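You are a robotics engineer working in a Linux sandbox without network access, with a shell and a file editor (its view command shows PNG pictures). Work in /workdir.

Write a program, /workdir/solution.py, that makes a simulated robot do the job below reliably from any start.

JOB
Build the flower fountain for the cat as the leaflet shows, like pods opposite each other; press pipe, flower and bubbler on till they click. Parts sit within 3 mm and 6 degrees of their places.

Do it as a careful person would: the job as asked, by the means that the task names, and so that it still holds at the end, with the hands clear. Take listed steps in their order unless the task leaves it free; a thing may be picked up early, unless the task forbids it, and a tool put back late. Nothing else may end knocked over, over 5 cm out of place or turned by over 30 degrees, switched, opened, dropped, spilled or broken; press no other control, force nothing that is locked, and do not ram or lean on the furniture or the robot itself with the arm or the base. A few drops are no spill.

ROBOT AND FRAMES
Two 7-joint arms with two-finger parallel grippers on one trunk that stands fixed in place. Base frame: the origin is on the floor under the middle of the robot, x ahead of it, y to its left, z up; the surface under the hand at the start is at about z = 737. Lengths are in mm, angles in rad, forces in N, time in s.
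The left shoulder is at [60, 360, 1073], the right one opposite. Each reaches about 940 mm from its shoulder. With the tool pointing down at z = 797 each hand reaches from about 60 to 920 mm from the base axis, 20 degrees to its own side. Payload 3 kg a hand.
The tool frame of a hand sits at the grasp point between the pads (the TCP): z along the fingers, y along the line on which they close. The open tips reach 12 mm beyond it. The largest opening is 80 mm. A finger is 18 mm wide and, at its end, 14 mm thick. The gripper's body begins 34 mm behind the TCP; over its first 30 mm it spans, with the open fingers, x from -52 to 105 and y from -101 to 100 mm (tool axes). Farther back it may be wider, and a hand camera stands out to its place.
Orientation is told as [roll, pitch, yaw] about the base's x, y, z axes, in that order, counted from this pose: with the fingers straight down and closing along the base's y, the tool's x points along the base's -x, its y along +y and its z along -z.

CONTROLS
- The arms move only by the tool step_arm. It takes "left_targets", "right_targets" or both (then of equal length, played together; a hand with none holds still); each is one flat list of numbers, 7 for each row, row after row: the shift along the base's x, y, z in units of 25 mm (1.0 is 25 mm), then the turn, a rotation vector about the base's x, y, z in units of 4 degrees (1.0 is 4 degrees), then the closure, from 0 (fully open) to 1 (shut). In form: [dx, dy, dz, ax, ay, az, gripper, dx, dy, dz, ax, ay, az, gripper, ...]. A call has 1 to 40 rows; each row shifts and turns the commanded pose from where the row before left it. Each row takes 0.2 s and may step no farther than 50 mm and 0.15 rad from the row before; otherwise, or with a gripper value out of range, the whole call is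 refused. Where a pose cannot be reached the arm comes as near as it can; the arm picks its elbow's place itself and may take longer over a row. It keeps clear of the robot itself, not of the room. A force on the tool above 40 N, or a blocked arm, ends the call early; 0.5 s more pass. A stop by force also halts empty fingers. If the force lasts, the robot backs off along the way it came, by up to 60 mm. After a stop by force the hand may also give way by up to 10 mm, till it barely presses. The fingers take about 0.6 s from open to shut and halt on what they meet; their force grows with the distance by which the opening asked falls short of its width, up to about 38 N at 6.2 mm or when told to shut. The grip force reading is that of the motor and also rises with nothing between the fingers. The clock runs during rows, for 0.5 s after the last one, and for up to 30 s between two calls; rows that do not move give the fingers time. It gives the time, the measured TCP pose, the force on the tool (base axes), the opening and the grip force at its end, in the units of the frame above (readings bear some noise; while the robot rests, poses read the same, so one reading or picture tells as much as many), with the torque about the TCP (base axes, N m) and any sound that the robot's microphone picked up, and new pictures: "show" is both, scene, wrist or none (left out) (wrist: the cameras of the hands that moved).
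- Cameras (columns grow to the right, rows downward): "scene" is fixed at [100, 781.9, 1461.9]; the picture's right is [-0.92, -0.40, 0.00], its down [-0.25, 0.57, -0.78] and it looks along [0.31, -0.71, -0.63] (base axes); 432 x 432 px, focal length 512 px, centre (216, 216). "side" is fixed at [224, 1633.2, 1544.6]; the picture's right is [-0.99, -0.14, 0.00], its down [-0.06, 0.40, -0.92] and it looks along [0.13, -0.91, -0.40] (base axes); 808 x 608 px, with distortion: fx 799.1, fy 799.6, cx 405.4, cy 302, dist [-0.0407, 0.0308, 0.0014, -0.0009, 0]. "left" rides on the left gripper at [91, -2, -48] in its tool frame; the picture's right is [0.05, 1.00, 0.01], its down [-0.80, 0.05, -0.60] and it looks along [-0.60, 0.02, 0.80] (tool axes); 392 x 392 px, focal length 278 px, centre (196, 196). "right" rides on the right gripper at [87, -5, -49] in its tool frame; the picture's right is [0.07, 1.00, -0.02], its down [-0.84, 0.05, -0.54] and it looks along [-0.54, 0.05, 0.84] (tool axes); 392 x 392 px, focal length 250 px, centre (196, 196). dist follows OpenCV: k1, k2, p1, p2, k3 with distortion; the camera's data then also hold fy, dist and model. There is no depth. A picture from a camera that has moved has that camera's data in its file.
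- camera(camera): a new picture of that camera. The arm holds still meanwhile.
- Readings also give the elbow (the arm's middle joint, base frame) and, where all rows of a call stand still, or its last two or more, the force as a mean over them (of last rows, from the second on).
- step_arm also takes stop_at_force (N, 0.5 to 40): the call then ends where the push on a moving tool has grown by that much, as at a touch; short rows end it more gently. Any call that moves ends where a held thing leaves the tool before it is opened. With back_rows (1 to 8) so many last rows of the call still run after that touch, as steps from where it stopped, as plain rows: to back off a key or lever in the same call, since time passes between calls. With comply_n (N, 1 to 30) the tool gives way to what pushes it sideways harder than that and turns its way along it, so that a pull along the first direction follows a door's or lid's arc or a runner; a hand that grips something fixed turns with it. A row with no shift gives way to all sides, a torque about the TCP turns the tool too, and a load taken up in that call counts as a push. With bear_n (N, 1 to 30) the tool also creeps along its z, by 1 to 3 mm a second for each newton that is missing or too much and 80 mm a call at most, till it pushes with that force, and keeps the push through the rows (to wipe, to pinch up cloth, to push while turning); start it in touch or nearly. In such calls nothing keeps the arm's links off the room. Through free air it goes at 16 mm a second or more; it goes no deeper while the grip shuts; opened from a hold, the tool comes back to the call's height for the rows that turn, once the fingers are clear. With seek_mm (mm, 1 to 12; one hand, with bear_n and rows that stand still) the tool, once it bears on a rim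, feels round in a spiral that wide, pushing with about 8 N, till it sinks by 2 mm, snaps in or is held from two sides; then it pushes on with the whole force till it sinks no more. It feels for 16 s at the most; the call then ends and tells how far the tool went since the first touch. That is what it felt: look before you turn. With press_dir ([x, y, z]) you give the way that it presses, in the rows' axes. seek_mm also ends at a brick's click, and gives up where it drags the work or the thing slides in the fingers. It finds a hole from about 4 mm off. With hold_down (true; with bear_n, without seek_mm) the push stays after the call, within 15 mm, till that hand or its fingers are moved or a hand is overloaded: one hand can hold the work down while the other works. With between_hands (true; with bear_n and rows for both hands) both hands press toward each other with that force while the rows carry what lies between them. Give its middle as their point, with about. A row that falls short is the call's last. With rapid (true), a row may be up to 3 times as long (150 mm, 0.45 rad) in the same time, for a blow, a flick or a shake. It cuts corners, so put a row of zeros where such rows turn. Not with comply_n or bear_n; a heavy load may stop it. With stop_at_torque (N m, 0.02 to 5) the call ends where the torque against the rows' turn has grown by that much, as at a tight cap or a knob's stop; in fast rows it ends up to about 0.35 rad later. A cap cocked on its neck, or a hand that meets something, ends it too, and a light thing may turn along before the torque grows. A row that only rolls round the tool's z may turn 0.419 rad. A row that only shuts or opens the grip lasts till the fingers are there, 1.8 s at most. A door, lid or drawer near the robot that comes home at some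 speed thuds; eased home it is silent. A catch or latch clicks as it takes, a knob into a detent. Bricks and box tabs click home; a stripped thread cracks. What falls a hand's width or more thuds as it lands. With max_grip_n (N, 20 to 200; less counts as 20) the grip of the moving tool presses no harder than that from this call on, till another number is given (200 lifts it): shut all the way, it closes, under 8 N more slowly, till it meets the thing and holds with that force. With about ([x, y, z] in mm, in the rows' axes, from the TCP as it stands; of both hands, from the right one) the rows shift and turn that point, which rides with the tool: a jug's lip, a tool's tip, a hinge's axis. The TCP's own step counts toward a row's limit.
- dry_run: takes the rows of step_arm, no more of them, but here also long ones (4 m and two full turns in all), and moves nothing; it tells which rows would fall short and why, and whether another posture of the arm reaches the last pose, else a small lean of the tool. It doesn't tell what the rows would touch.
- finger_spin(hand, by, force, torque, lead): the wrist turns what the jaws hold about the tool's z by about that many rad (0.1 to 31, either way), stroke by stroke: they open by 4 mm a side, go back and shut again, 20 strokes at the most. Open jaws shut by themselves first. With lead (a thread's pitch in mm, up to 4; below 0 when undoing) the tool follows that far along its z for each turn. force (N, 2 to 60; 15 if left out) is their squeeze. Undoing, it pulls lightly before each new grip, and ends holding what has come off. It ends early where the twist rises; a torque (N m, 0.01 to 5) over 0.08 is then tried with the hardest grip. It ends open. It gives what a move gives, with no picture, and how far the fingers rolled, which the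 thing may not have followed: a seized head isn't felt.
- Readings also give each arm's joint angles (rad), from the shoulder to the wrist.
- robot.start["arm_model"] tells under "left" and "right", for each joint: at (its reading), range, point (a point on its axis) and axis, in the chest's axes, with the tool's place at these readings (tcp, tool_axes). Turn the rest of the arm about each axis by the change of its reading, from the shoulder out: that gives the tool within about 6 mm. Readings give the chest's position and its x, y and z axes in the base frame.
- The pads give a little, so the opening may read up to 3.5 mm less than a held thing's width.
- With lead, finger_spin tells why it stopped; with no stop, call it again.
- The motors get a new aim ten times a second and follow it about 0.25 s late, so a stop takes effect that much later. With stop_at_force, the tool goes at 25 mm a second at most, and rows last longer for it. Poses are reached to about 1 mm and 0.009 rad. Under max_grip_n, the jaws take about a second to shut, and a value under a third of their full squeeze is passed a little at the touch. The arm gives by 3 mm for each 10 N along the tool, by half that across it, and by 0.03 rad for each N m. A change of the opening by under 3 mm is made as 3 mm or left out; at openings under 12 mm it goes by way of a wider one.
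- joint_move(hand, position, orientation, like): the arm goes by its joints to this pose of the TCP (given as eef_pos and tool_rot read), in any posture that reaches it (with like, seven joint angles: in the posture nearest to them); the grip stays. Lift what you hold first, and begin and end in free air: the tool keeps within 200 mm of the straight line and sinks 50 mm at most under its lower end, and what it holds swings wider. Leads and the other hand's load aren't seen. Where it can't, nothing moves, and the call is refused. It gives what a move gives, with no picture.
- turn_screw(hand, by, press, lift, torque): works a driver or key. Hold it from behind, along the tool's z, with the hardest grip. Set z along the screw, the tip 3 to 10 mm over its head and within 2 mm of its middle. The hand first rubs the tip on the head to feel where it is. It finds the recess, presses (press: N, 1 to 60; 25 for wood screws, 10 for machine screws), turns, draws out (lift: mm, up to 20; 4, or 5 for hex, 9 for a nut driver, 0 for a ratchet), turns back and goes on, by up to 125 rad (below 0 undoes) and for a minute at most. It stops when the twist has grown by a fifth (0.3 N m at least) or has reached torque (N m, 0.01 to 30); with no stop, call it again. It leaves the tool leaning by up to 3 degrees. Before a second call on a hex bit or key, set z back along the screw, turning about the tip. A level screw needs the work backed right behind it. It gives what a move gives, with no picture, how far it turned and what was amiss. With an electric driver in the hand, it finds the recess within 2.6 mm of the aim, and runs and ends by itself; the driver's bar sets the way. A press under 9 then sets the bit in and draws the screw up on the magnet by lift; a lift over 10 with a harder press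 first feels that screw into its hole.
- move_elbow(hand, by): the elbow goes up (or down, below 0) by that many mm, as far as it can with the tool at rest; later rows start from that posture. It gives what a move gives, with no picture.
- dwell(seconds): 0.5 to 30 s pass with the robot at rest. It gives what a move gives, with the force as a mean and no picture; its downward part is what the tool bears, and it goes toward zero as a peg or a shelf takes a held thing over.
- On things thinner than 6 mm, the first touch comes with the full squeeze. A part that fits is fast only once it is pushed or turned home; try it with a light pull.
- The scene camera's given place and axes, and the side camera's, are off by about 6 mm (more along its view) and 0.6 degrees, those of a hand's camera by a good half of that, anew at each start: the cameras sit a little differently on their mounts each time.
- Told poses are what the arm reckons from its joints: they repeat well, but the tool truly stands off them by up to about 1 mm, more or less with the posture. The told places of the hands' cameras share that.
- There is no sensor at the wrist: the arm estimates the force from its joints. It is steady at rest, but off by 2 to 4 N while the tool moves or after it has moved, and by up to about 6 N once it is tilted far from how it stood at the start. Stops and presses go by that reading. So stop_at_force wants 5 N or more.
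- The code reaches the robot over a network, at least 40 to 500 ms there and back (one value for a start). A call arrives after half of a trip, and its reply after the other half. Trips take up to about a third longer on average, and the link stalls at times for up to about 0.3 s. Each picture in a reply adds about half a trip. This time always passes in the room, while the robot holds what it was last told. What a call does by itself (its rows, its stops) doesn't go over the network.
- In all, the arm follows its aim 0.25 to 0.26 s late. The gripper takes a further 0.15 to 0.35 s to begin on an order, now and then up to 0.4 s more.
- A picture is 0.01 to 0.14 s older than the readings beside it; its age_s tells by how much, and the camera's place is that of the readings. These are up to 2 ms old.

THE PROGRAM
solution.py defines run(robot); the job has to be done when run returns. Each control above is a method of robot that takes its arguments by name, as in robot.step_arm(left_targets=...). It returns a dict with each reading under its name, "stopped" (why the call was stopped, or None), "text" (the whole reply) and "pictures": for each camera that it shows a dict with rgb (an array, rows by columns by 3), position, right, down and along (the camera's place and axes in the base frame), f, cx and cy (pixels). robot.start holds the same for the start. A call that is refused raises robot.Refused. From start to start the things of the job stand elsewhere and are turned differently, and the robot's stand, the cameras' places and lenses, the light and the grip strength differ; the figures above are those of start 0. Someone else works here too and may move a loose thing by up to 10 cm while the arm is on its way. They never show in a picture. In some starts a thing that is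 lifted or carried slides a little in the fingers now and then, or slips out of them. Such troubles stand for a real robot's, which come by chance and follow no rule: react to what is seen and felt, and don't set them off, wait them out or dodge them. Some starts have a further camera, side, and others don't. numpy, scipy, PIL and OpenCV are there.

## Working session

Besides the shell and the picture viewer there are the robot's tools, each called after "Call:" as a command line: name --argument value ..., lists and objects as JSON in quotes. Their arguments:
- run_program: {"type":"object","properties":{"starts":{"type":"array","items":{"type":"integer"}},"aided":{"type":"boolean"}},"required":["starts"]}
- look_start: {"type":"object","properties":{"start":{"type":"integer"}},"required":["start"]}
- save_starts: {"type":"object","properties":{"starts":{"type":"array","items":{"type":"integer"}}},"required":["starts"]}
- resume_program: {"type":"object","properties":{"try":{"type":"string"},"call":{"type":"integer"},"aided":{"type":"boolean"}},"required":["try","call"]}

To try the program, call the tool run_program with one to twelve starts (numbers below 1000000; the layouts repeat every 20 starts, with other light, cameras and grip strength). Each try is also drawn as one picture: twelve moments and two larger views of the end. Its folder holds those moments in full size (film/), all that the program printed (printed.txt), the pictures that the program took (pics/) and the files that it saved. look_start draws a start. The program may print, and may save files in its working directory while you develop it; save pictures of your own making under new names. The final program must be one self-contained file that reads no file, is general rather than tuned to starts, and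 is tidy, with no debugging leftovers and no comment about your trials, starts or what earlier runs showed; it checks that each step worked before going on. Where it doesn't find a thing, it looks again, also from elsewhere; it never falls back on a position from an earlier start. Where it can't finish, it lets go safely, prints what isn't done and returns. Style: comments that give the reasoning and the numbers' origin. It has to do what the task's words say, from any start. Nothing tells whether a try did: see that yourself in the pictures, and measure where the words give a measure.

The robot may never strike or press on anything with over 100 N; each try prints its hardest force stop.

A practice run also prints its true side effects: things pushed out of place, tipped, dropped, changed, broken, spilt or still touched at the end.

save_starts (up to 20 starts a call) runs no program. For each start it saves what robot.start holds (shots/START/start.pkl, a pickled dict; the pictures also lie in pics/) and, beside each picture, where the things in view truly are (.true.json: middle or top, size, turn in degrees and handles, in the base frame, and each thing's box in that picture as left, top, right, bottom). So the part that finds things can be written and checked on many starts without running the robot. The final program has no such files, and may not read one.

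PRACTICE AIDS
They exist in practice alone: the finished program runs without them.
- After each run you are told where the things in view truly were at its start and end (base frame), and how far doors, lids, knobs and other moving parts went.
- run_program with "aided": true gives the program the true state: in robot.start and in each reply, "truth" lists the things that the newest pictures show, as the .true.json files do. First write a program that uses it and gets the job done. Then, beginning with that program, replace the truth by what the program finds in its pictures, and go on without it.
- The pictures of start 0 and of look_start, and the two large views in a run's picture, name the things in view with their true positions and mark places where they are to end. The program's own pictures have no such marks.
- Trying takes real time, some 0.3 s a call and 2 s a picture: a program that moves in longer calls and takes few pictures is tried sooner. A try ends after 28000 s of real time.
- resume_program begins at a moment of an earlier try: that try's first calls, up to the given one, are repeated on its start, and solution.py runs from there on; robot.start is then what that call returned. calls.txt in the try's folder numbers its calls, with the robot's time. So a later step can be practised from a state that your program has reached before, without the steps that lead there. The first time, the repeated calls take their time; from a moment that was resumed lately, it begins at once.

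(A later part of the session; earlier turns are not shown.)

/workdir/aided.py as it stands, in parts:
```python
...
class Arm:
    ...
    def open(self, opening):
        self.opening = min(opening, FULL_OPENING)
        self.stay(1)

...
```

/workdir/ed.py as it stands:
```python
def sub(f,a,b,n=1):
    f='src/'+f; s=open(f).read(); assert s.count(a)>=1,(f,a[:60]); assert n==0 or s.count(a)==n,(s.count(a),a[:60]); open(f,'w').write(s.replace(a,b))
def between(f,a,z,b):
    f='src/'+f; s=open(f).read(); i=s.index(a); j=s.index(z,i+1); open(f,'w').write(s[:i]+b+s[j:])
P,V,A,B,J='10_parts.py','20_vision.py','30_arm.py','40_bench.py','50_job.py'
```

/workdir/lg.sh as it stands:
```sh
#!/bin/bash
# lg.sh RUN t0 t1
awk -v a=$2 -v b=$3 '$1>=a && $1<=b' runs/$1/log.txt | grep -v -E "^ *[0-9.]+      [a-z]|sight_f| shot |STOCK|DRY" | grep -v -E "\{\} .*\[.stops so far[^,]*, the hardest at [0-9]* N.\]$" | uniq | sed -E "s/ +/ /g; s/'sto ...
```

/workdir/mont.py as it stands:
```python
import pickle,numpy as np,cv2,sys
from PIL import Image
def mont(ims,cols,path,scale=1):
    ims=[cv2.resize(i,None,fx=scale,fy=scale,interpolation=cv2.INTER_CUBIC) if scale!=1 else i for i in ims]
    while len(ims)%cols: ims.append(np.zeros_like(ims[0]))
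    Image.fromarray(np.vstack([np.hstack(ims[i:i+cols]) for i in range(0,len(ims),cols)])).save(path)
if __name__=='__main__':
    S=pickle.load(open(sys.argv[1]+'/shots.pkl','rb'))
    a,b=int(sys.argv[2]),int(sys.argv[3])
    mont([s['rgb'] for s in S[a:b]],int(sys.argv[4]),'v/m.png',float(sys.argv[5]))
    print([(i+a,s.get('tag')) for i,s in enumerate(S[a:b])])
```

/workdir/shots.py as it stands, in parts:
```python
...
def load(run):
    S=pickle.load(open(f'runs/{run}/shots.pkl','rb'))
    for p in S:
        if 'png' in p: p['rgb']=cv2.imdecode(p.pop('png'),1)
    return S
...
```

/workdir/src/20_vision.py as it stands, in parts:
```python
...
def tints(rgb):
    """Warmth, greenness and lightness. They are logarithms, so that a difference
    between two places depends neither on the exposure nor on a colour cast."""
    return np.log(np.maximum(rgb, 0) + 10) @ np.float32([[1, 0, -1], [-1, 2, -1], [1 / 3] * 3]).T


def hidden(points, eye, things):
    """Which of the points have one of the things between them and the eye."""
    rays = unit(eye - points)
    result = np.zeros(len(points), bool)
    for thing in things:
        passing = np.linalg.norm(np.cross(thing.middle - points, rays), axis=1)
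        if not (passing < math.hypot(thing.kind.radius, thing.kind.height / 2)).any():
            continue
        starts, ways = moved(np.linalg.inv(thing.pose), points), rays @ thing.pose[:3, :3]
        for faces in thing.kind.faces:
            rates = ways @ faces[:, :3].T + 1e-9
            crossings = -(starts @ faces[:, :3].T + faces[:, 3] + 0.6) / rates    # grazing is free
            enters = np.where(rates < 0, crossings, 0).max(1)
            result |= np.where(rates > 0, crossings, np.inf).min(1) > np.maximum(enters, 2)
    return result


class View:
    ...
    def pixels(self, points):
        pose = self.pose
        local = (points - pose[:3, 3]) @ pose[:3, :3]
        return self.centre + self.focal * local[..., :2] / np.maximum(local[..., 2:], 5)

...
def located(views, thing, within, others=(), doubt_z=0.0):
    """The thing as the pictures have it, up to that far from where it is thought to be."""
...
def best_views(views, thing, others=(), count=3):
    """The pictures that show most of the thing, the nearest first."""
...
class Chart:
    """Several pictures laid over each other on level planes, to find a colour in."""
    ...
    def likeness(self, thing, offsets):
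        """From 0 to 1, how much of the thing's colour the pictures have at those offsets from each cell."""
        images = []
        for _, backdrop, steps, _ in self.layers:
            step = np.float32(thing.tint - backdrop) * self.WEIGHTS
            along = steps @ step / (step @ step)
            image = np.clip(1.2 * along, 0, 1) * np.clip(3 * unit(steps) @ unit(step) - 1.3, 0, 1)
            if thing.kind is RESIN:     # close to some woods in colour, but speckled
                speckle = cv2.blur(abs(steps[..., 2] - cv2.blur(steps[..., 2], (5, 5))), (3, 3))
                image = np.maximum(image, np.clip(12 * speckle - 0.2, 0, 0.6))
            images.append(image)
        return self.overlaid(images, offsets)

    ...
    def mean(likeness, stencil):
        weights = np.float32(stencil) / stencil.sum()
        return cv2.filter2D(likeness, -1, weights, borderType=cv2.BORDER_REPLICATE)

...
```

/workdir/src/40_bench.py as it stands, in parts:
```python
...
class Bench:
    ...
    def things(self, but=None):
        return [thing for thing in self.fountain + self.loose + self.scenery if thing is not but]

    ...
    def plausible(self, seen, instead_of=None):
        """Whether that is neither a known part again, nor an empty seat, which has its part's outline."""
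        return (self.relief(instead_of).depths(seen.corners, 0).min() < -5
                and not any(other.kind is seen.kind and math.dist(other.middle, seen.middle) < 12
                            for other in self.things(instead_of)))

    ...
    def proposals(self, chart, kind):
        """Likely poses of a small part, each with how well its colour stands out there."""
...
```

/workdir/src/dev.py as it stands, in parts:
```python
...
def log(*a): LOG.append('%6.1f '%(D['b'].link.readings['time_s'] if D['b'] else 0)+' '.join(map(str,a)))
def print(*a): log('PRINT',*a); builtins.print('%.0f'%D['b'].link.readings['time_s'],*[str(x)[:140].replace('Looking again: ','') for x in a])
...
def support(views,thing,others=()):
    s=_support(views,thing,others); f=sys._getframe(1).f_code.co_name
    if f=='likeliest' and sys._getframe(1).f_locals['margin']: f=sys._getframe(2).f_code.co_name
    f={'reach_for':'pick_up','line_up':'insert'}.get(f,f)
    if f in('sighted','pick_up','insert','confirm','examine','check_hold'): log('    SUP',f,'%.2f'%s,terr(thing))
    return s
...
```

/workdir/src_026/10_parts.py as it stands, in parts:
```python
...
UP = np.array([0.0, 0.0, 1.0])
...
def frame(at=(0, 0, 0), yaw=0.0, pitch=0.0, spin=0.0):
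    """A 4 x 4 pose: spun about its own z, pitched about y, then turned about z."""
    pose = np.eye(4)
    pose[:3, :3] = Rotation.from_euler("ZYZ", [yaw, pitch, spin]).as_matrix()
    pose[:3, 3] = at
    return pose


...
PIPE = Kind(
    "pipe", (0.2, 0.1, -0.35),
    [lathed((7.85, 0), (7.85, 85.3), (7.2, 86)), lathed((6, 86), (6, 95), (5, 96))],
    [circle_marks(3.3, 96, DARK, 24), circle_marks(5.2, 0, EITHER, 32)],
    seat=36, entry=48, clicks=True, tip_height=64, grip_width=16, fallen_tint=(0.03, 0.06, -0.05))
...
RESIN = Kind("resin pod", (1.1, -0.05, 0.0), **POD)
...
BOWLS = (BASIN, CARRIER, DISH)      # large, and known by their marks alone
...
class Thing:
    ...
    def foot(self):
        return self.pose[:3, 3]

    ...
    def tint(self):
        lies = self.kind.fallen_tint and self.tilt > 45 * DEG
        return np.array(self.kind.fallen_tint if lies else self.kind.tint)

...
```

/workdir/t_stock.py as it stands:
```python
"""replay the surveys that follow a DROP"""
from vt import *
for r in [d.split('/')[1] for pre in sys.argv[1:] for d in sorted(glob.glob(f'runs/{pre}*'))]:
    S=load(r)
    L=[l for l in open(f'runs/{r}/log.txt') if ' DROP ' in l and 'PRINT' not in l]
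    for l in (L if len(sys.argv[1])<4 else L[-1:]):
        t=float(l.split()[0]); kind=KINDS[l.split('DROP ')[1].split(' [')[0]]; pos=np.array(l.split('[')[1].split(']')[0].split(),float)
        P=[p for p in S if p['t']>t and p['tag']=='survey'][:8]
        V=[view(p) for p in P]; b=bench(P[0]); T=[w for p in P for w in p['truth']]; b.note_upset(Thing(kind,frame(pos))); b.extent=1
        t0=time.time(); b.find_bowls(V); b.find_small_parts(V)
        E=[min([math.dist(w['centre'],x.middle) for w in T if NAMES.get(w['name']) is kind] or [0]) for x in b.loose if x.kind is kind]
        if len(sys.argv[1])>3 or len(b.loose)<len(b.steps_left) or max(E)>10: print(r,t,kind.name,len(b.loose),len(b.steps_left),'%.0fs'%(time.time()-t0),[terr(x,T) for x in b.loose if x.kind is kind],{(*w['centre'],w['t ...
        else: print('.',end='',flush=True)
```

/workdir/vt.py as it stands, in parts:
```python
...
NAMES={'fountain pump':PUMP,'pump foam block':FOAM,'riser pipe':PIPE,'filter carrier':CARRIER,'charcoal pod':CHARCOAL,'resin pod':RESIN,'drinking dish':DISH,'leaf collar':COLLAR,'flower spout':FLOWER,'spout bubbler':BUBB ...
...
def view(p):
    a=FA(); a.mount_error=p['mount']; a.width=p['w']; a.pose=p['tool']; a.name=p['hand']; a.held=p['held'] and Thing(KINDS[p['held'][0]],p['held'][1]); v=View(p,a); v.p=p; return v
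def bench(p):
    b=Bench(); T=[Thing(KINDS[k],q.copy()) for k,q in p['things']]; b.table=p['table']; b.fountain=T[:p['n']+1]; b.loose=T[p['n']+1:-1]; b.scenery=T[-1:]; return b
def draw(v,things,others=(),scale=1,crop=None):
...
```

View /tmp/a.png

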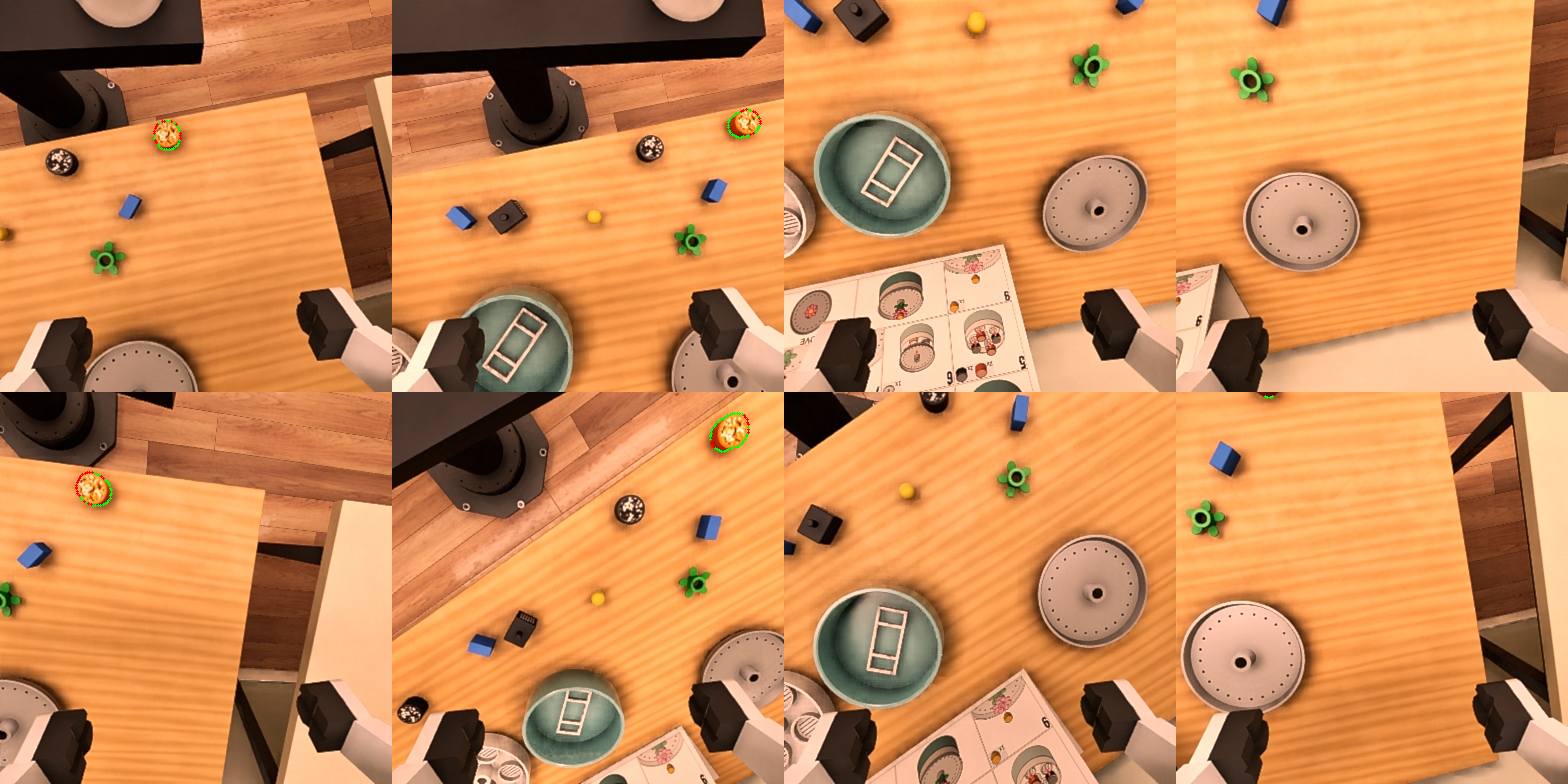

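```bash
cd /workdir && cat shots.py; cat > t_find.py <<'EOF'
"""margins of the first survey's finds over all stored runs; python t_find.py K N (shard K of N)"""
from vt import *
import os
k,n=map(int,sys.argv[1:3]); only=sys.argv[3:]
R={}
for d in sorted(glob.glob('runs/0*/shots.pkl')):
    r=d.split('/')[1]
    if int(r[:3])>=17: R[r.split('start')[1]]=r
for r in list(R.values())[k::n]:
    S=load(r); P=[p for p in S if p['tag']=='survey'][:8]
    F=[p for p in S if p['tag']=='try_step']
    if len(P)<8 or not F or P[0]['t']>20: continue
    V=[view(p) for p in P]; b=bench(F[0])
    T={(w['name'],tuple(np.round(np.array(w['centre'])/4))):w for p in P for w in p['truth']}.values()
    b.loose=[x for x in b.loose if x.kind in BOWLS]; large=b.things(); c=Chart(V,b.table,large)
    out=[]
    for kind in b.SEARCH_ORDER:
        C=[np.array(w['centre']) for w in T if NAMES.get(w['name']) is kind]
        if not only or kind.name.split()[0] in only:
            L=[]
            for rank,(p,peak) in enumerate(b.proposals(c,kind)):
                nv=best_views(V,p,large,2)
                if nv:
                    s=located(nv,p,8,large,6*(kind is PIPE)); L.append((rank,peak,support(nv,s,large),s,b.plausible(s)))
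            false=max([l[1]+l[2] for l in L if min(math.dist(l[3].middle,x) for x in C)>8 and l[4]],default=0)
            for x in C:
                M=[l for l in L if math.dist(l[3].middle,x)<=8]
                m=max(M,key=lambda l:l[1]+l[2]) if M else (99,0,0)
                print(r,kind.name.split()[0],'rank',m[0],'peak %.2f sup %.2f merit %.2f false %.2f'%(m[1],m[2],m[1]+m[2],false),x[:2],flush=True)
        b.loose+=[Thing(kind,frame((*x[:2],b.table))) for x in C]
EOF
(time python t_find.py 0 2 > /tmp/f0.txt) 2>&1 | grep real & python t_find.py 1 2 > /tmp/f1.txt; wait; cat /tmp/f[01].txt > /tmp/f_all.txt; wc -l /tmp/f_all.txt; sort -k10,10n /tmp/f_all.txt | head -25; echo; sort -k12,12nr /tmp/f_all.txt | head -12; echo; sort -k4,4nr /tmp/f_all.txt | head
```

```text
import pickle,cv2,numpy as np,glob,sys
from mont import mont
def load(run):
    S=pickle.load(open(f'runs/{run}/shots.pkl','rb'))
    for p in S:
        if 'png' in p: p['rgb']=cv2.imdecode(p.pop('png'),1)
    return S
RUNS=['011_start1']+[f'014_start{i}' for i in range(2,10)]
real	1m53.089s
759 /tmp/f_all.txt
029_start177 resin rank 99 peak 0.00 sup 0.00 merit 0.00 false 0.65 [322. 418.]
020_start117 resin rank 1 peak 0.26 sup 0.45 merit 0.71 false 0.76 [322. 418.]
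025_start162 resin rank 1 peak 0.27 sup 0.54 merit 0.81 false 0.45 [ 383. -123.]
029_start180 resin rank 2 peak 0.36 sup 0.61 merit 0.96 false 1.04 [ 392. -147.]
017_start107 resin rank 0 peak 0.53 sup 0.45 merit 0.97 false 0.62 [ 480. -152.]
017_start110 resin rank 0 peak 0.41 sup 0.55 merit 0.97 false 0.52 [535. 240.]
017_start110 resin rank 1 peak 0.37 sup 0.61 merit 0.98 false 0.52 [594. 503.]
017_start111 resin rank 1 peak 0.31 sup 0.67 merit 0.98 false 0.72 [370. -16.]
017_start107 resin rank 1 peak 0.49 sup 0.50 merit 0.99 false 0.62 [514.  85.]
023_start163 resin rank 0 peak 0.35 sup 0.64 merit 0.99 false 0.52 [426. 110.]
025_start162 resin rank 0 peak 0.42 sup 0.57 merit 0.99 false 0.45 [481.  87.]
019_start132 resin rank 1 peak 0.41 sup 0.62 merit 1.02 false 0.50 [410.  59.]
022_start159 resin rank 3 peak 0.28 sup 0.74 merit 1.02 false 0.54 [ 546. -214.]
017_start105 resin rank 1 peak 0.39 sup 0.63 merit 1.03 false 0.72 [ 516. -405.]
022_start155 resin rank 1 peak 0.36 sup 0.67 merit 1.03 false 0.51 [545. 207.]
017_start103 resin rank 0 peak 0.42 sup 0.63 merit 1.05 false 0.57 [426. 110.]
019_start122 resin rank 1 peak 0.35 sup 0.70 merit 1.05 false 0.59 [502. 285.]
019_start125 resin rank 1 peak 0.41 sup 0.64 merit 1.05 false 0.59 [ 516. -405.]
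019_start128 resin rank 0 peak 0.41 sup 0.63 merit 1.05 false 0.68 [516. 362.]
020_start117 resin rank 0 peak 0.41 sup 0.64 merit 1.05 false 0.76 [ 505. -398.]
017_start111 resin rank 0 peak 0.40 sup 0.66 merit 1.06 false 0.72 [ 478. -183.]
020_start112 resin rank 1 peak 0.37 sup 0.70 merit 1.06 false 0.64 [374. 194.]
025_start168 resin rank 2 peak 0.29 sup 0.77 merit 1.07 false 0.54 [ 902. -272.]
019_start133 resin rank 1 peak 0.39 sup 0.69 merit 1.08 false 0.81 [439.  15.]
020_start113 resin rank 1 peak 0.31 sup 0.76 merit 1.08 false 0.67 [ 540. -300.]

017_start101 pump rank 0 peak 0.69 sup 0.97 merit 1.67 false 1.35 [373.  27.]
023_start149 pump rank 0 peak 0.70 sup 0.97 merit 1.68 false 1.32 [520. -13.]
025_start160 charcoal rank 1 peak 0.56 sup 0.94 merit 1.49 false 1.30 [ 519. -245.]
025_start160 charcoal rank 2 peak 0.55 sup 0.98 merit 1.53 false 1.30 [448. 143.]
025_start160 pump rank 0 peak 0.75 sup 0.98 merit 1.72 false 1.30 [569.  82.]
019_start137 bubbler rank 0 peak 0.87 sup 0.89 merit 1.76 false 1.26 [451. 159.]
017_start105 pump rank 0 peak 0.70 sup 0.99 merit 1.69 false 1.25 [ 645. -297.]
025_start171 pump rank 0 peak 0.69 sup 0.99 merit 1.67 false 1.25 [438.  -5.]
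017_start107 pipe rank 0 peak 0.54 sup 0.93 merit 1.47 false 1.23 [ 729. -444.]
023_start149 charcoal rank 0 peak 0.75 sup 0.98 merit 1.73 false 1.23 [582.  25.]
023_start149 charcoal rank 1 peak 0.73 sup 0.99 merit 1.72 false 1.23 [507. 112.]
017_start104 pump rank 0 peak 0.71 sup 0.98 merit 1.69 false 1.21 [547. 362.]

029_start177 resin rank 99 peak 0.00 sup 0.00 merit 0.00 false 0.65 [322. 418.]
020_start119 resin rank 3 peak 0.41 sup 0.67 merit 1.08 false 0.95 [ 546. -214.]
020_start141 charcoal rank 3 peak 0.55 sup 0.98 merit 1.53 false 1.15 [392. 196.]
022_start159 resin rank 3 peak 0.28 sup 0.74 merit 1.02 false 0.54 [ 546. -214.]
017_start104 pipe rank 2 peak 0.43 sup 0.73 merit 1.16 false 0.94 [ 548. -424.]
022_start154 charcoal rank 2 peak 0.42 sup 0.99 merit 1.40 false 0.81 [778. 329.]
022_start157 resin rank 2 peak 0.36 sup 0.74 merit 1.10 false 0.68 [322. 418.]
022_start159 charcoal rank 2 peak 0.43 sup 0.97 merit 1.40 false 0.84 [444. -43.]
023_start149 resin rank 2 peak 0.38 sup 0.74 merit 1.13 false 1.15 [526. 245.]
025_start160 charcoal rank 2 peak 0.55 sup 0.98 merit 1.53 false 1.30 [448. 143.]
```

```bash
cd /workdir && awk '{printf "%.2f %s\n",$10-$12,$0}' /tmp/f_all.txt | sort -n | head -22; cat > a.py <<'EOF'
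from vt import *
rows=[]
for r,xy in (('029_start177',(322,418)),('020_start117',(322,418)),('025_start162',(383,-123)),('029_start180',(392,-147)),('017_start107',(480,-152))):
    S=load(r); P=[p for p in S if p['tag']=='survey'][:8]; V=[view(p) for p in P]
    b=bench([p for p in S if p['tag']=='try_step'][0]); t=Thing(RESIN,frame((*xy,b.table)))
    v=best_views(V,t)[0]; L=tints(v.rgb)[...,2].copy()
    gx,gy=np.gradient(L); a,bb,c=[cv2.blur(x,(7,7)) for x in (gx*gx,gx*gy,gy*gy)]
    e=np.sqrt(np.maximum((a+c)/2-np.hypot((a-c)/2,bb),0))
    hp=L-cv2.medianBlur(L,5); m=cv2.blur(abs(hp),(5,5))
    x,y=v.pixels(t.foot+22*UP).round().astype(int); print(r,e[y-4:y+5,x-4:x+5].mean(),np.median(e),m[y-4:y+5,x-4:x+5].mean(),np.median(m))
    g=lambda z:np.dstack([np.uint8(np.clip(z,0,1)*255)]*3)
    rows.append(np.vstack([v.p['rgb'],g(e*12),g(m*20)]))
cv2.imwrite('/tmp/a.png',np.hstack(rows)[...,::-1])
EOF
python a.py
```

```text
-0.65 029_start177 resin rank 99 peak 0.00 sup 0.00 merit 0.00 false 0.65 [322. 418.]
-0.08 029_start180 resin rank 2 peak 0.36 sup 0.61 merit 0.96 false 1.04 [ 392. -147.]
-0.07 023_start149 resin rank 1 peak 0.44 sup 0.65 merit 1.08 false 1.15 [ 421. -280.]
-0.05 020_start117 resin rank 1 peak 0.26 sup 0.45 merit 0.71 false 0.76 [322. 418.]
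-0.02 023_start149 resin rank 2 peak 0.38 sup 0.74 merit 1.13 false 1.15 [526. 245.]
0.10 029_start180 resin rank 1 peak 0.44 sup 0.70 merit 1.14 false 1.04 [368.  13.]
0.13 020_start119 resin rank 3 peak 0.41 sup 0.67 merit 1.08 false 0.95 [ 546. -214.]
0.19 025_start160 charcoal rank 1 peak 0.56 sup 0.94 merit 1.49 false 1.30 [ 519. -245.]
0.21 022_start154 pipe rank 0 peak 0.53 sup 0.71 merit 1.25 false 1.04 [ 616. -463.]
0.22 017_start104 pipe rank 2 peak 0.43 sup 0.73 merit 1.16 false 0.94 [ 548. -424.]
0.23 025_start160 charcoal rank 2 peak 0.55 sup 0.98 merit 1.53 false 1.30 [448. 143.]
0.24 017_start107 pipe rank 0 peak 0.54 sup 0.93 merit 1.47 false 1.23 [ 729. -444.]
0.26 017_start111 resin rank 1 peak 0.31 sup 0.67 merit 0.98 false 0.72 [370. -16.]
0.26 020_start119 resin rank 1 peak 0.48 sup 0.73 merit 1.21 false 0.95 [450.  17.]
0.27 019_start133 resin rank 1 peak 0.39 sup 0.69 merit 1.08 false 0.81 [439.  15.]
0.28 017_start109 pipe rank 0 peak 0.48 sup 0.79 merit 1.27 false 0.99 [ 537. -470.]
0.29 019_start137 resin rank 1 peak 0.49 sup 0.70 merit 1.19 false 0.90 [ 505. -398.]
0.29 020_start117 resin rank 0 peak 0.41 sup 0.64 merit 1.05 false 0.76 [ 505. -398.]
0.30 023_start148 resin rank 1 peak 0.39 sup 0.75 merit 1.13 false 0.83 [ 902. -272.]
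0.31 017_start105 resin rank 1 peak 0.39 sup 0.63 merit 1.03 false 0.72 [ 516. -405.]
0.32 017_start101 pump rank 0 peak 0.69 sup 0.97 merit 1.67 false 1.35 [373.  27.]
0.34 017_start111 resin rank 0 peak 0.40 sup 0.66 merit 1.06 false 0.72 [ 478. -183.]
029_start177 0.12975709 0.0058675804 0.14776759 0.0060774325
020_start117 0.08903233 0.006199523 0.08732163 0.006546569
025_start162 0.058777355 0.007752995 0.05590397 0.006385412
029_start180 0.15658884 0.013179714 0.17594717 0.012881793
017_start107 0.14239894 0.009322511 0.18270811 0.0091376025
```

View /tmp/a.png

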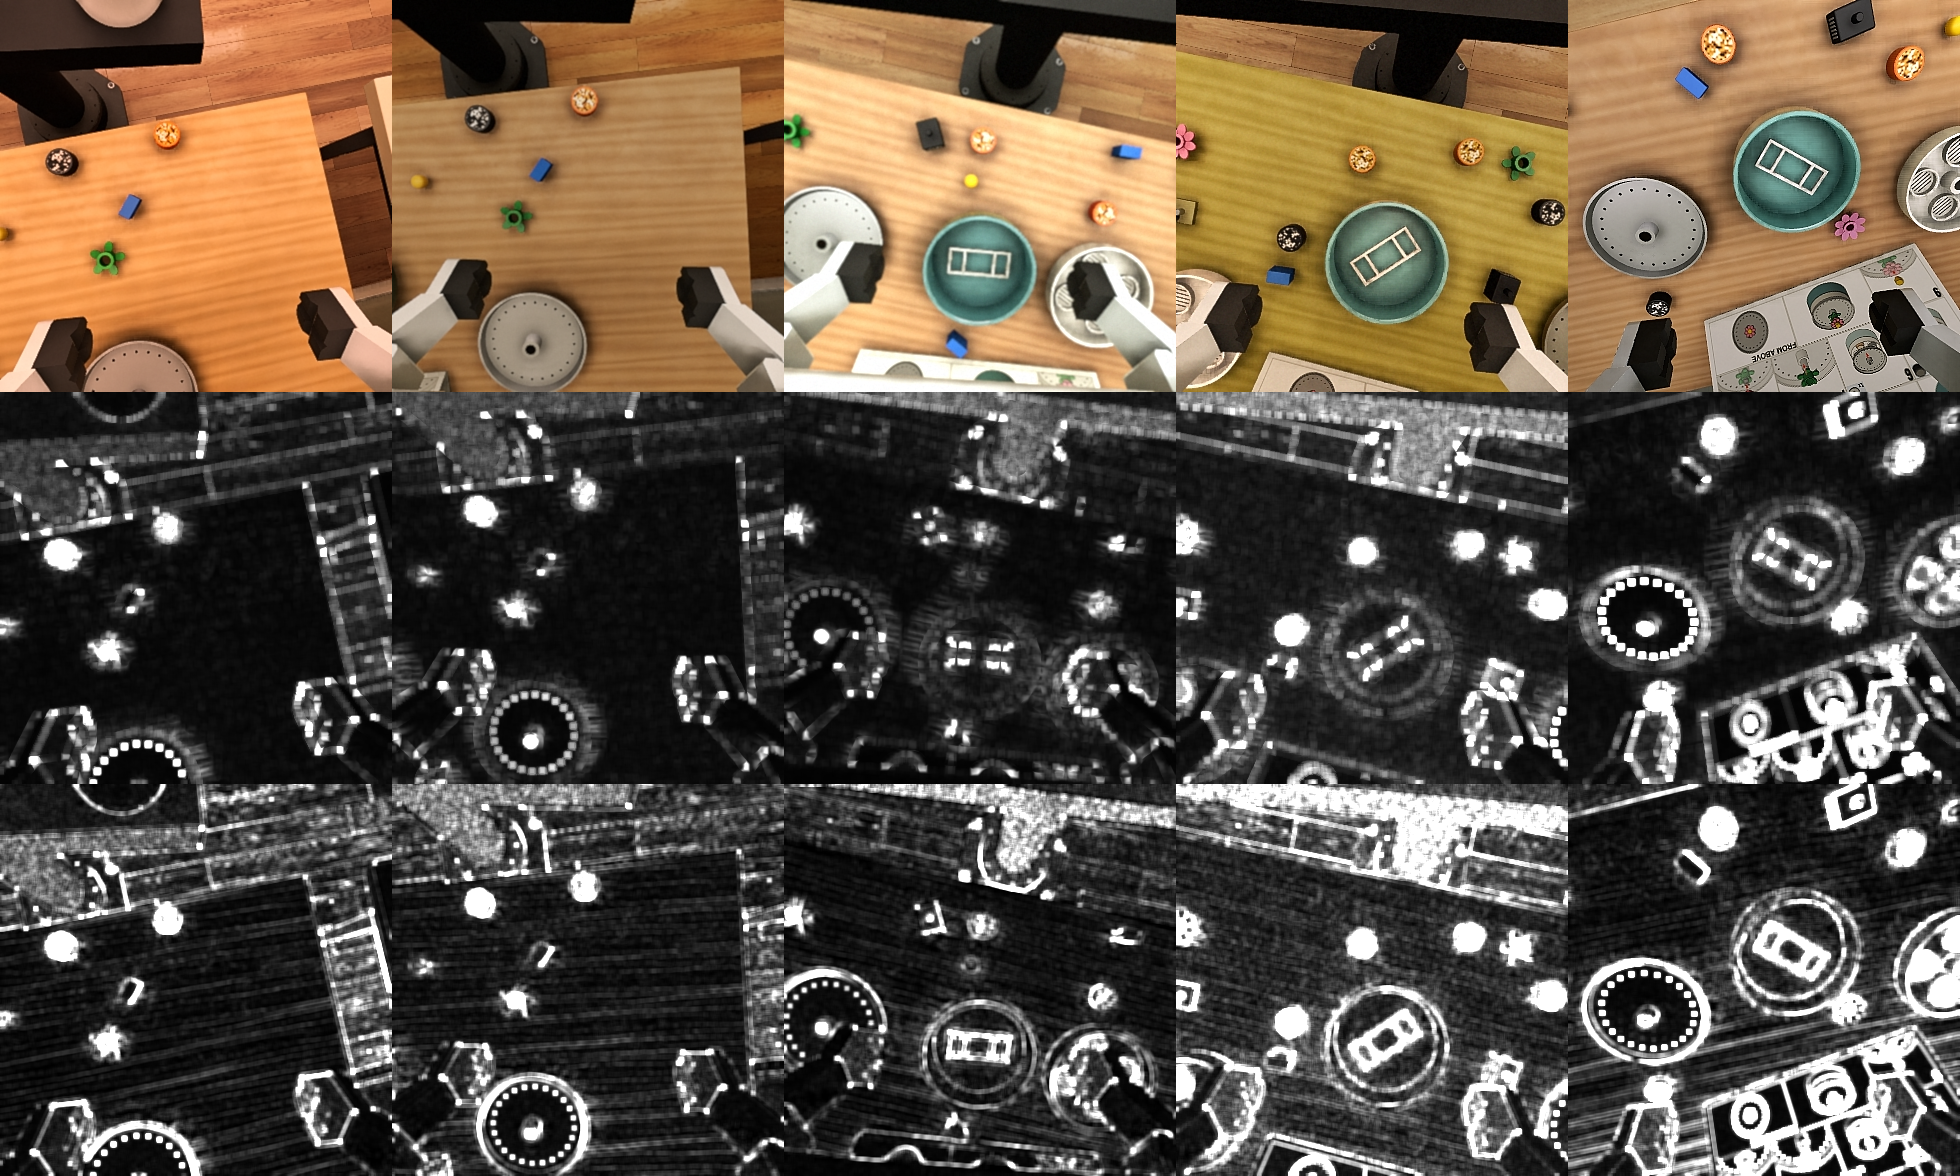

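```bash
cd /workdir && cat > e.py <<'EOF'
from ed import *
between(V,"            if thing.kind is RESIN:","            images.append(image)",'''            if thing.kind is RESIN:     # close to some woods in colour, but speckled
                image = np.maximum(0.6 * image, speckles(steps) * (cv2.blur(along, (7, 7)) > -0.5))
''')
sub(V,'''def hidden(points''','''def speckles(tint):
    """From 0 to 1, how much a picture changes in all directions at once, unlike at an edge or in grain."""
    blue = tint[..., 2] - 0.25 * tint[..., 0]
    down, across = np.gradient(blue)
    a, b, c = (cv2.blur(product, (7, 7)) for product in (down * down, down * across, across * across))
    least = (a + c) / 2 - np.hypot((a - c) / 2, b)      # the smaller eigenvalue
    return np.clip(30 * np.sqrt(abs(least)) - 0.3, 0, 1)


def hidden(points''')
EOF
python e.py; cat > tf.sh <<'EOF'
python t_find.py 0 2 $@ > /tmp/f0.txt & python t_find.py 1 2 $@ > /tmp/f1.txt; wait; cat /tmp/f[01].txt > /tmp/f_all.txt; wc -l /tmp/f_all.txt; sort -k10,10n /tmp/f_all.txt | head -6; echo;  awk '{printf "%.2f %s\n",$10-$12,$0}' /tmp/f_all.txt | sort -n | head -9; echo; sort -k4,4nr /tmp/f_all.txt | head -4
EOF
sed -i "s/false=max(\[l\[1\]+l\[2\] for l in L if \(.*\)\],default=0)/false,fp,fw=max([(l[1]+l[2],round(l[1],2),min(T,key=lambda w:math.dist(w['centre'][:2],l[3].middle[:2]))['name'][:9].replace(' ','_')+':%.0f'%min(math.dist(w['centre'][:2],l[3].middle[:2]) for w in T)) for l in L if \1],default=(0,0,0))/; s/,x\[:2\],flush/,x[:2],fp,fw,flush/" t_find.py; bash tf.sh resin
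```

```text
138 /tmp/f_all.txt
019_start128 resin rank 99 peak 0.00 sup 0.00 merit 0.00 false 0.79 [ 902. -272.] 0.4 riser_pip:29
025_start168 resin rank 99 peak 0.00 sup 0.00 merit 0.00 false 0.66 [ 902. -272.] 0.3 riser_pip:16
029_start177 resin rank 99 peak 0.00 sup 0.00 merit 0.00 false 0.80 [322. 418.] 0.34 resin_pod:9
017_start107 resin rank 1 peak 0.54 sup 0.45 merit 0.98 false 0.74 [ 480. -152.] 0.39 riser_pip:14
020_start117 resin rank 1 peak 0.57 sup 0.45 merit 1.01 false 0.58 [322. 418.] 0.3 riser_pip:348
029_start180 resin rank 1 peak 0.45 sup 0.61 merit 1.06 false 0.91 [ 392. -147.] 0.44 flower_sp:310

-0.80 029_start177 resin rank 99 peak 0.00 sup 0.00 merit 0.00 false 0.80 [322. 418.] 0.34 resin_pod:9
-0.79 019_start128 resin rank 99 peak 0.00 sup 0.00 merit 0.00 false 0.79 [ 902. -272.] 0.4 riser_pip:29
-0.66 025_start168 resin rank 99 peak 0.00 sup 0.00 merit 0.00 false 0.66 [ 902. -272.] 0.3 riser_pip:16
0.15 029_start180 resin rank 1 peak 0.45 sup 0.61 merit 1.06 false 0.91 [ 392. -147.] 0.44 flower_sp:310
0.17 019_start137 resin rank 1 peak 0.49 sup 0.73 merit 1.22 false 1.05 [322. 418.] 0.46 resin_pod:290
0.24 017_start107 resin rank 1 peak 0.54 sup 0.45 merit 0.98 false 0.74 [ 480. -152.] 0.39 riser_pip:14
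0.35 023_start148 resin rank 4 peak 0.31 sup 0.76 merit 1.07 false 0.72 [ 902. -272.] 0.48 riser_pip:82
0.35 029_start180 resin rank 0 peak 0.56 sup 0.70 merit 1.26 false 0.91 [368.  13.] 0.44 flower_sp:310
0.36 023_start149 resin rank 1 peak 0.46 sup 0.74 merit 1.21 false 0.85 [526. 245.] 0.37 pump_foam:455

019_start128 resin rank 99 peak 0.00 sup 0.00 merit 0.00 false 0.79 [ 902. -272.] 0.4 riser_pip:29
025_start168 resin rank 99 peak 0.00 sup 0.00 merit 0.00 false 0.66 [ 902. -272.] 0.3 riser_pip:16
029_start177 resin rank 99 peak 0.00 sup 0.00 merit 0.00 false 0.80 [322. 418.] 0.34 resin_pod:9
023_start148 resin rank 4 peak 0.31 sup 0.76 merit 1.07 false 0.72 [ 902. -272.] 0.48 riser_pip:82
```

```bash
cd /workdir && cat > a.py <<'EOF'
from vt import *
rows=[]
for r,xy in (('029_start177',(322,418)),('019_start128',(902,-272)),('025_start168',(902,-272)),('029_start180',(392,-147))):
    S=load(r); P=[p for p in S if p['tag']=='survey'][:8]; V=[view(p) for p in P]
    b=bench([p for p in S if p['tag']=='try_step'][0]); t=Thing(RESIN,frame((*xy,b.table)))
    b.loose=[x for x in b.loose if x.kind in BOWLS]; large=b.things(); c=Chart(V,b.table,large)
    L=c.likeness(t,[UP*(b.table+11)]); L=cv2.morphologyEx(L, cv2.MORPH_CLOSE, np.ones((5, 5)))
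    im=np.uint8(np.dstack([L,L,np.maximum(L,0.3*c.top)])*255).copy()
    i,j=np.round((t.foot[:2]-[c.XS[0],c.YS[0]])/c.CELL).astype(int); cv2.circle(im,(int(i),int(j)),8,(255,0,0),1)
    v=best_views(V,t,large)[0]
    rows.append(np.vstack([draw(v,[t]),np.pad(im,((0,0),(0,32),(0,0)))]))
cv2.imwrite('/tmp/a.png',np.hstack(rows)[...,::-1])
EOF
python a.py
```

```text
(no output)
```

View /tmp/a.png

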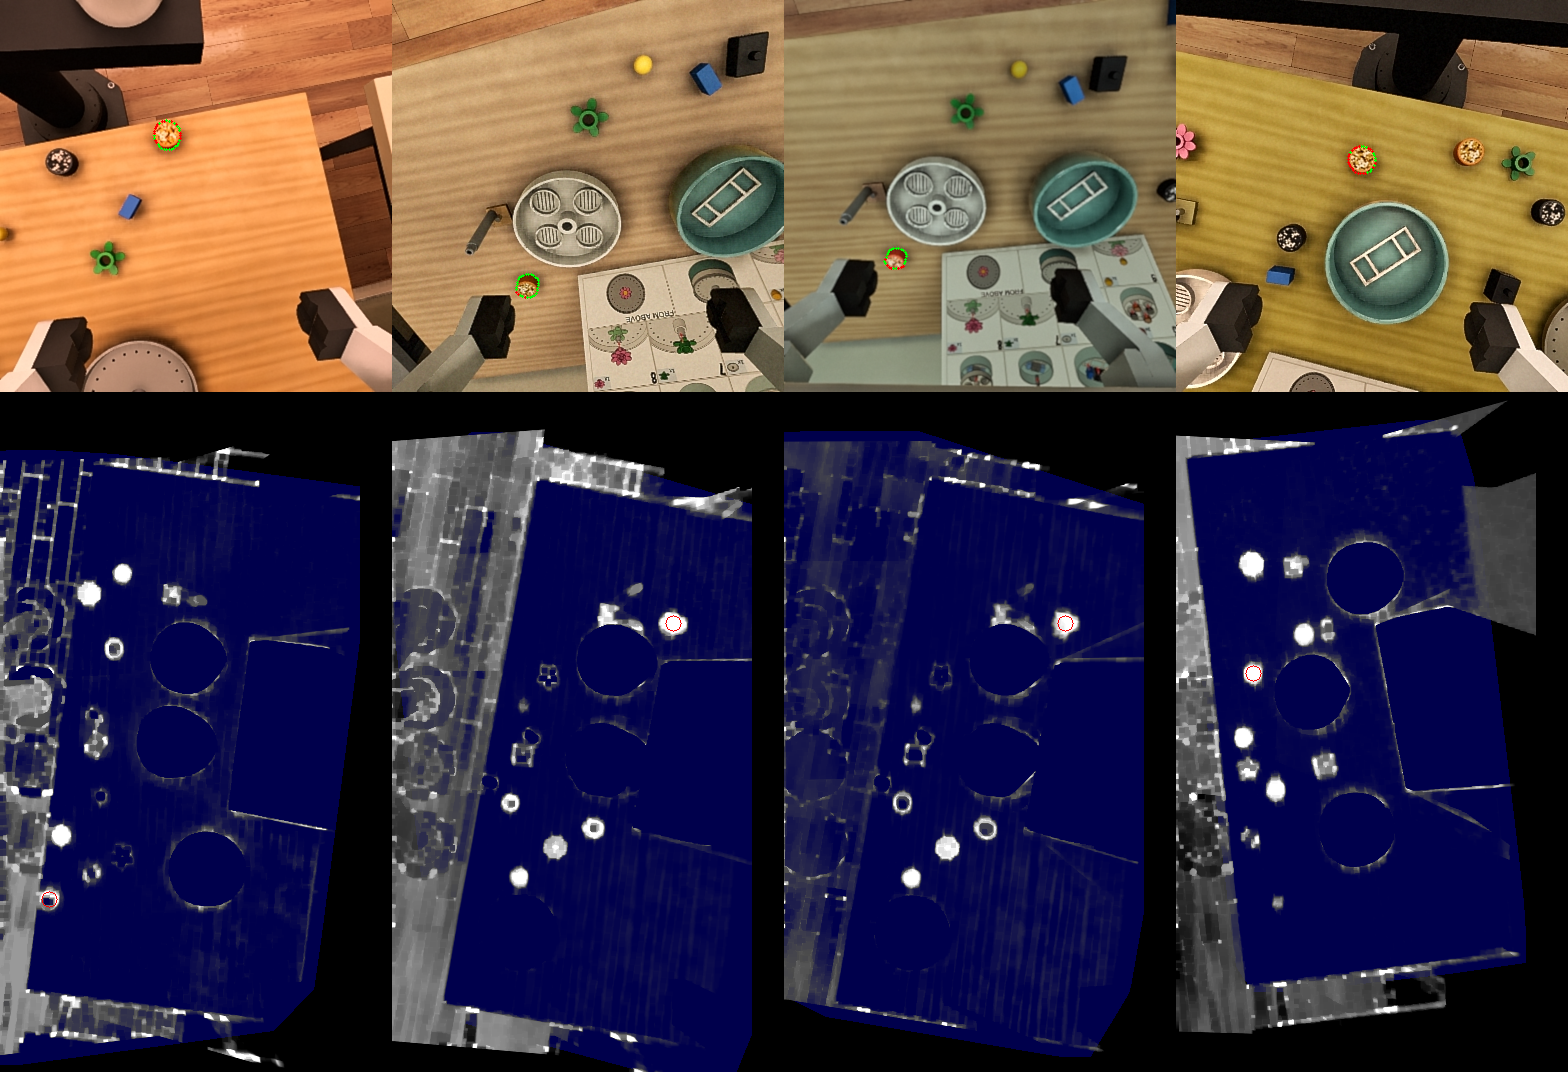

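```bash
cd /workdir && cat > e.py <<'EOF'
from ed import *
sub(V,"speckles(steps) * (cv2.blur(along, (7, 7)) > -0.5))","speckles(view.rgb))")
sub(V,"        for _, backdrop, steps, _ in self.layers:","        for view, backdrop, steps, _ in self.layers:")
between(V,"def speckles(",'def hidden(','''def speckles(rgb):
    """From 0 to 1, how much a picture changes in all directions at once, unlike at an edge or in grain."""
    down, across = np.gradient(np.log(rgb[..., 2] + 25))        # orange and white differ most in blue
    a, b, c = (cv2.blur(product, (5, 5)) for product in (down * down, down * across, across * across))
    least = (a + c) / 2 - np.hypot((a - c) / 2, b)      # the smaller eigenvalue
    # Eroding takes back the blur's spread, and lone corners with it. Noise gives about 0.015.
    return np.clip(20 * np.sqrt(abs(cv2.erode(least, np.ones((5, 5))))) - 0.3, 0, 1)


''')
EOF
python e.py; bash tf.sh resin; python a.py
```

```text
138 /tmp/f_all.txt
020_start117 resin rank 1 peak 0.50 sup 0.45 merit 0.94 false 0.72 [322. 418.] 0.21 resin_pod:311
025_start162 resin rank 1 peak 0.46 sup 0.54 merit 1.00 false 0.32 [ 383. -123.] 0.05 spout_bub:10
025_start162 resin rank 0 peak 0.52 sup 0.57 merit 1.09 false 0.32 [481.  87.] 0.05 spout_bub:10
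025_start168 resin rank 1 peak 0.35 sup 0.77 merit 1.12 false 0.50 [ 902. -272.] 0.09 riser_pip:449
017_start107 resin rank 0 peak 0.74 sup 0.45 merit 1.18 false 0.57 [ 480. -152.] 0.23 riser_pip:15
023_start148 resin rank 1 peak 0.42 sup 0.76 merit 1.18 false 0.69 [ 902. -272.] 0.22 drinking_:259

0.22 020_start117 resin rank 1 peak 0.50 sup 0.45 merit 0.94 false 0.72 [322. 418.] 0.21 resin_pod:311
0.38 023_start149 resin rank 1 peak 0.65 sup 0.65 merit 1.30 false 0.92 [ 421. -280.] 0.35 flower_sp:293
0.42 029_start180 resin rank 1 peak 0.66 sup 0.61 merit 1.27 false 0.85 [ 392. -147.] 0.27 flower_sp:310
0.46 020_start119 resin rank 1 peak 0.55 sup 0.67 merit 1.21 false 0.75 [ 546. -214.] 0.28 pump_foam:236
0.49 023_start148 resin rank 1 peak 0.42 sup 0.76 merit 1.18 false 0.69 [ 902. -272.] 0.22 drinking_:259
0.55 023_start148 resin rank 0 peak 0.56 sup 0.68 merit 1.24 false 0.69 [516. 362.] 0.22 drinking_:259
0.56 020_start119 resin rank 0 peak 0.58 sup 0.73 merit 1.31 false 0.75 [450.  17.] 0.28 pump_foam:236
0.57 023_start149 resin rank 0 peak 0.75 sup 0.74 merit 1.49 false 0.92 [526. 245.] 0.35 flower_sp:293
0.59 020_start117 resin rank 0 peak 0.67 sup 0.64 merit 1.31 false 0.72 [ 505. -398.] 0.21 resin_pod:311

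017_start100 resin rank 1 peak 0.68 sup 0.70 merit 1.38 false 0.51 [ 392. -147.] 0.15 flower_sp:158
017_start101 resin rank 1 peak 0.59 sup 0.68 merit 1.27 false 0.46 [ 367. -289.] 0.11 riser_pip:383
017_start103 resin rank 1 peak 0.74 sup 0.78 merit 1.52 false 0.50 [601. 307.] 0.14 charcoal_:67
017_start104 resin rank 1 peak 0.70 sup 0.83 merit 1.53 false 0.40 [ 466. -365.] 0.07 fountain_:323
```

```bash
cd /workdir && grep -H "SUP [a-z_]* [0-9.]* resin" runs/*/log.txt | sed -E 's/runs\/([^/]*)\/log.txt: *([0-9.]+) +SUP ([a-z_]+) ([0-9.]+)/\4 \3 \1 \2/' | grep -v check_hold | sort -n | uniq | head -20 | cut -c1-130; cat > a2.py <<'EOF'
import re
s=open('t_stock.py').read().replace("if ' DROP ' in l and","if ' DROP resin' in l and").replace("if len(sys.argv[1])>3 or len(b.loose)","if 1 or len(b.loose)")
exec(s)
EOF
python a2.py 018 020 | cut -c1-220 & python a2.py 021 023 | cut -c1-220; wait
```

```text
0.05 pick_up 019_start138 558.2 resin pod err [-16.1  41.   -0.1] dyaw 0.0 tilt 0/0
0.06 pick_up 017_start110 551.3 resin pod err [ 27.  -74.6  -1.6] dyaw -0.0 tilt 0/0
0.13 sighted 025_start166 595.4 resin pod err [25.9 45.5 -3.4] dyaw 0.0 tilt 0/0
0.21 examine 020_start117 1205.5 resin pod err [-160.6 -681.7   -7.3] dyaw -0.0 tilt 0/0
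0.25 examine 020_start117 1274.5 resin pod err [-148.5 -723.1  -10.7] dyaw 0.0 tilt 0/0
0.29 sighted 029_start180 471.0 resin pod err [ -27.9 -593.    -1.7] dyaw 0.0 tilt 0/0
0.30 examine 020_start113 875.6 resin pod err [ 81.5 814.2  -5.5] dyaw 0.0 tilt 0/0
0.30 examine 029_start177 1537.0 resin pod err [ -23.9 -241.7   -9.8] dyaw 0.0 tilt 90/0
0.33 pick_up 020_start117 1336.9 resin pod err [ 0.8 -1.4  1.3] dyaw -0.0 tilt 0/0
0.40 pick_up 020_start118 793.2 resin pod err [-189.3 -288.9   -0.1] dyaw -0.0 tilt 0/0
0.43 pick_up 020_start117 1658.2 resin pod err [ 0.5 -1.6  1. ] dyaw 0.0 tilt 0/0
0.45 examine 029_start177 1162.1 resin pod err [49.7 73.2 -5.4] dyaw -0.0 tilt 90/0
0.46 examine 029_start177 1628.5 resin pod err [ 60.  -61.2 -26. ] dyaw -0.0 tilt 90/0
0.58 pick_up 020_start141 709.9 resin pod err [1.4 1.9 0.5] dyaw 0.0 tilt 0/0
0.59 examine 029_start177 1807.5 resin pod err [44.8 52.6 -0.3] dyaw 0.0 tilt 0/0
0.61 examine 029_start177 1054.0 resin pod err [ 96.2   7.9 -12.3] dyaw 0.0 tilt 0/0
0.61 pick_up 020_start117 1738.4 resin pod err [ 0.8 -0.4  1.3] dyaw -0.0 tilt 0/0
0.63 examine 029_start177 1139.4 resin pod err [ 96.3   7.8 -12.3] dyaw 0.0 tilt 0/0
0.65 examine 020_start117 1186.4 resin pod err [ 1.1 -0.6  1.3] dyaw -0.0 tilt 0/0
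0.66 pick_up 017_start110 438.5 resin pod err [ 0.1 -0.5 -1.6] dyaw -0.0 tilt 0/0
018_start112 1186.9 resin pod 7 7 7s ['resin po err [-1.3 -0.6 -2.1] dyaw -0.0 tilt 0/0', 'resin po err [-0.9 -0.4 -0.9] dyaw 0.0 tilt 90/90'] {(533.0, 134.0, 818.0, 90)}
020_start113 788.2 resin pod 7 7 6s ['resin po err [ 0.1  0.7 -1.4] dyaw 0.0 tilt 0/0', 'resin po err [-0.6  0.8 -0.3] dyaw 0.0 tilt 0/0'] set()
020_start117 1098.5 resin pod 7 7 6s ['resin po err [0.9 1.2 2.6] dyaw 0.0 tilt 0/0', 'resin po err [0.2 0.3 0.9] dyaw 0.0 tilt 0/0'] set()
020_start117 1765.5 resin pod 5 5 4s ['resin po err [ 0.7  2.  -0.3] dyaw 0.0 tilt 0/180'] {(561.0, 296.0, 757.0, 180)}
021_start142 979.7 resin pod 7 7 8s ['resin po err [ 0.7 -0.3 -0.9] dyaw -0.0 tilt 0/0', 'resin po err [ 0.7 -0.7 -0.6] dyaw 0.0 tilt 0/0'] set()
021_start143 1131.6 resin pod 7 7 5s ['resin po err [-0.1 -1.1 -0.4] dyaw -0.0 tilt 0/0', 'resin po err [-0.7 -0.7 -0.6] dyaw -0.0 tilt 0/0'] set()
021_start143 1370.8 resin pod 5 5 5s ['resin po err [-0.8 -0.9  0.3] dyaw 0.0 tilt 0/0'] set()
021_start144 836.4 resin pod 7 7 6s ['resin po err [ 0.5  0.7 -4. ] dyaw 0.0 tilt 0/0', 'resin po err [ 0.5  0.7 -2.9] dyaw 0.0 tilt 0/0'] set()
021_start145 1079.2 resin pod 7 7 6s ['resin po err [-0.1  0.5  0.6] dyaw 0.0 tilt 0/0', 'resin po err [ 0.8 -0.5  0.1] dyaw -0.0 tilt 0/0'] set()
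021_start145 1350.7 resin pod 5 5 5s ['resin po err [0.6 0.2 0.3] dyaw 0.0 tilt 0/0'] set()
021_start147 1041.3 resin pod 7 7 5s ['resin po err [-1.  -0.4 -0.8] dyaw -0.0 tilt 0/0', 'resin po err [  76.6 -159.5   47.9] dyaw -0.0 tilt 0/0'] {(375.0, 1603.0, 12.0, 90)}
021_start148 784.7 resin pod 6 7 5s ['resin po err [-0.7  0.7  0.2] dyaw 0.0 tilt 0/0'] set()
021_start148 1051.4 resin pod 5 5 5s ['resin po err [ 0.4  0.1 -0.9] dyaw -0.0 tilt 0/0'] set()
```

```bash
cd /workdir && ./lg.sh 021_start148 780 900 | head -12; ./lg.sh 020_start118 785 810; cat > a.py <<'EOF'
from vt import *
S=load('021_start148'); P=[p for p in S if p['t']>784.7 and p['tag']=='survey'][:8]; V=[view(p) for p in P]; b=bench(P[0])
T={tuple(w['centre']):w for p in P for w in p['truth'] if w['name']=='resin pod'}; print([(k,w['tilt']) for k,w in T.items()],b.table)
ims=[]
for c in list(T)[:2]:
    t=Thing(RESIN,frame(np.array(c)-11*UP)); ims.append(draw(best_views(V,t)[0],[t],scale=2,crop=392))
S=load('020_start118'); p=[p for p in S if abs(p['t']-793.2)<0.3][0]; ims.append(p['rgb'])
S=load('020_start117'); p=[p for p in S if abs(p['t']-1336.9)<0.3][0]; ims.append(p['rgb'])
cv2.imwrite('/tmp/a.png',np.hstack(ims)[...,::-1])
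EOF
python a.py
```

```text
 780.7 SEAT [774.1 73.5 798.8] home z 822.5
 784.7 DROP resin pod [689.2 213. 50. ] fountain [727.1 69.1]
 784.7 PRINT Looking again: DROP resin po z50.
 889.9 SUP examine 0.78 resin pod err [-0.2 0.4 -0.6] dyaw 0.0 tilt 0/0
 793.2 SUP pick_up 0.40 resin pod err [-189.3 -288.9 -0.1] dyaw -0.0 tilt 0/0
 793.2 PRINT Looking again: the resin pod is not where it was.
[((639.0, 247.0, 755.0), 0), ((902.0, -272.0, 755.0), 0)] 743.816080346902Traceback (most recent call last):
  File "/workdir/a.py", line 6, in <module>
    t=Thing(RESIN,frame(np.array(c)-11*UP)); ims.append(draw(best_views(V,t)[0],[t],scale=2,crop=392))
                                                             ~~~~~~~~~~~~~~~^^^
IndexError: list index out of range
```

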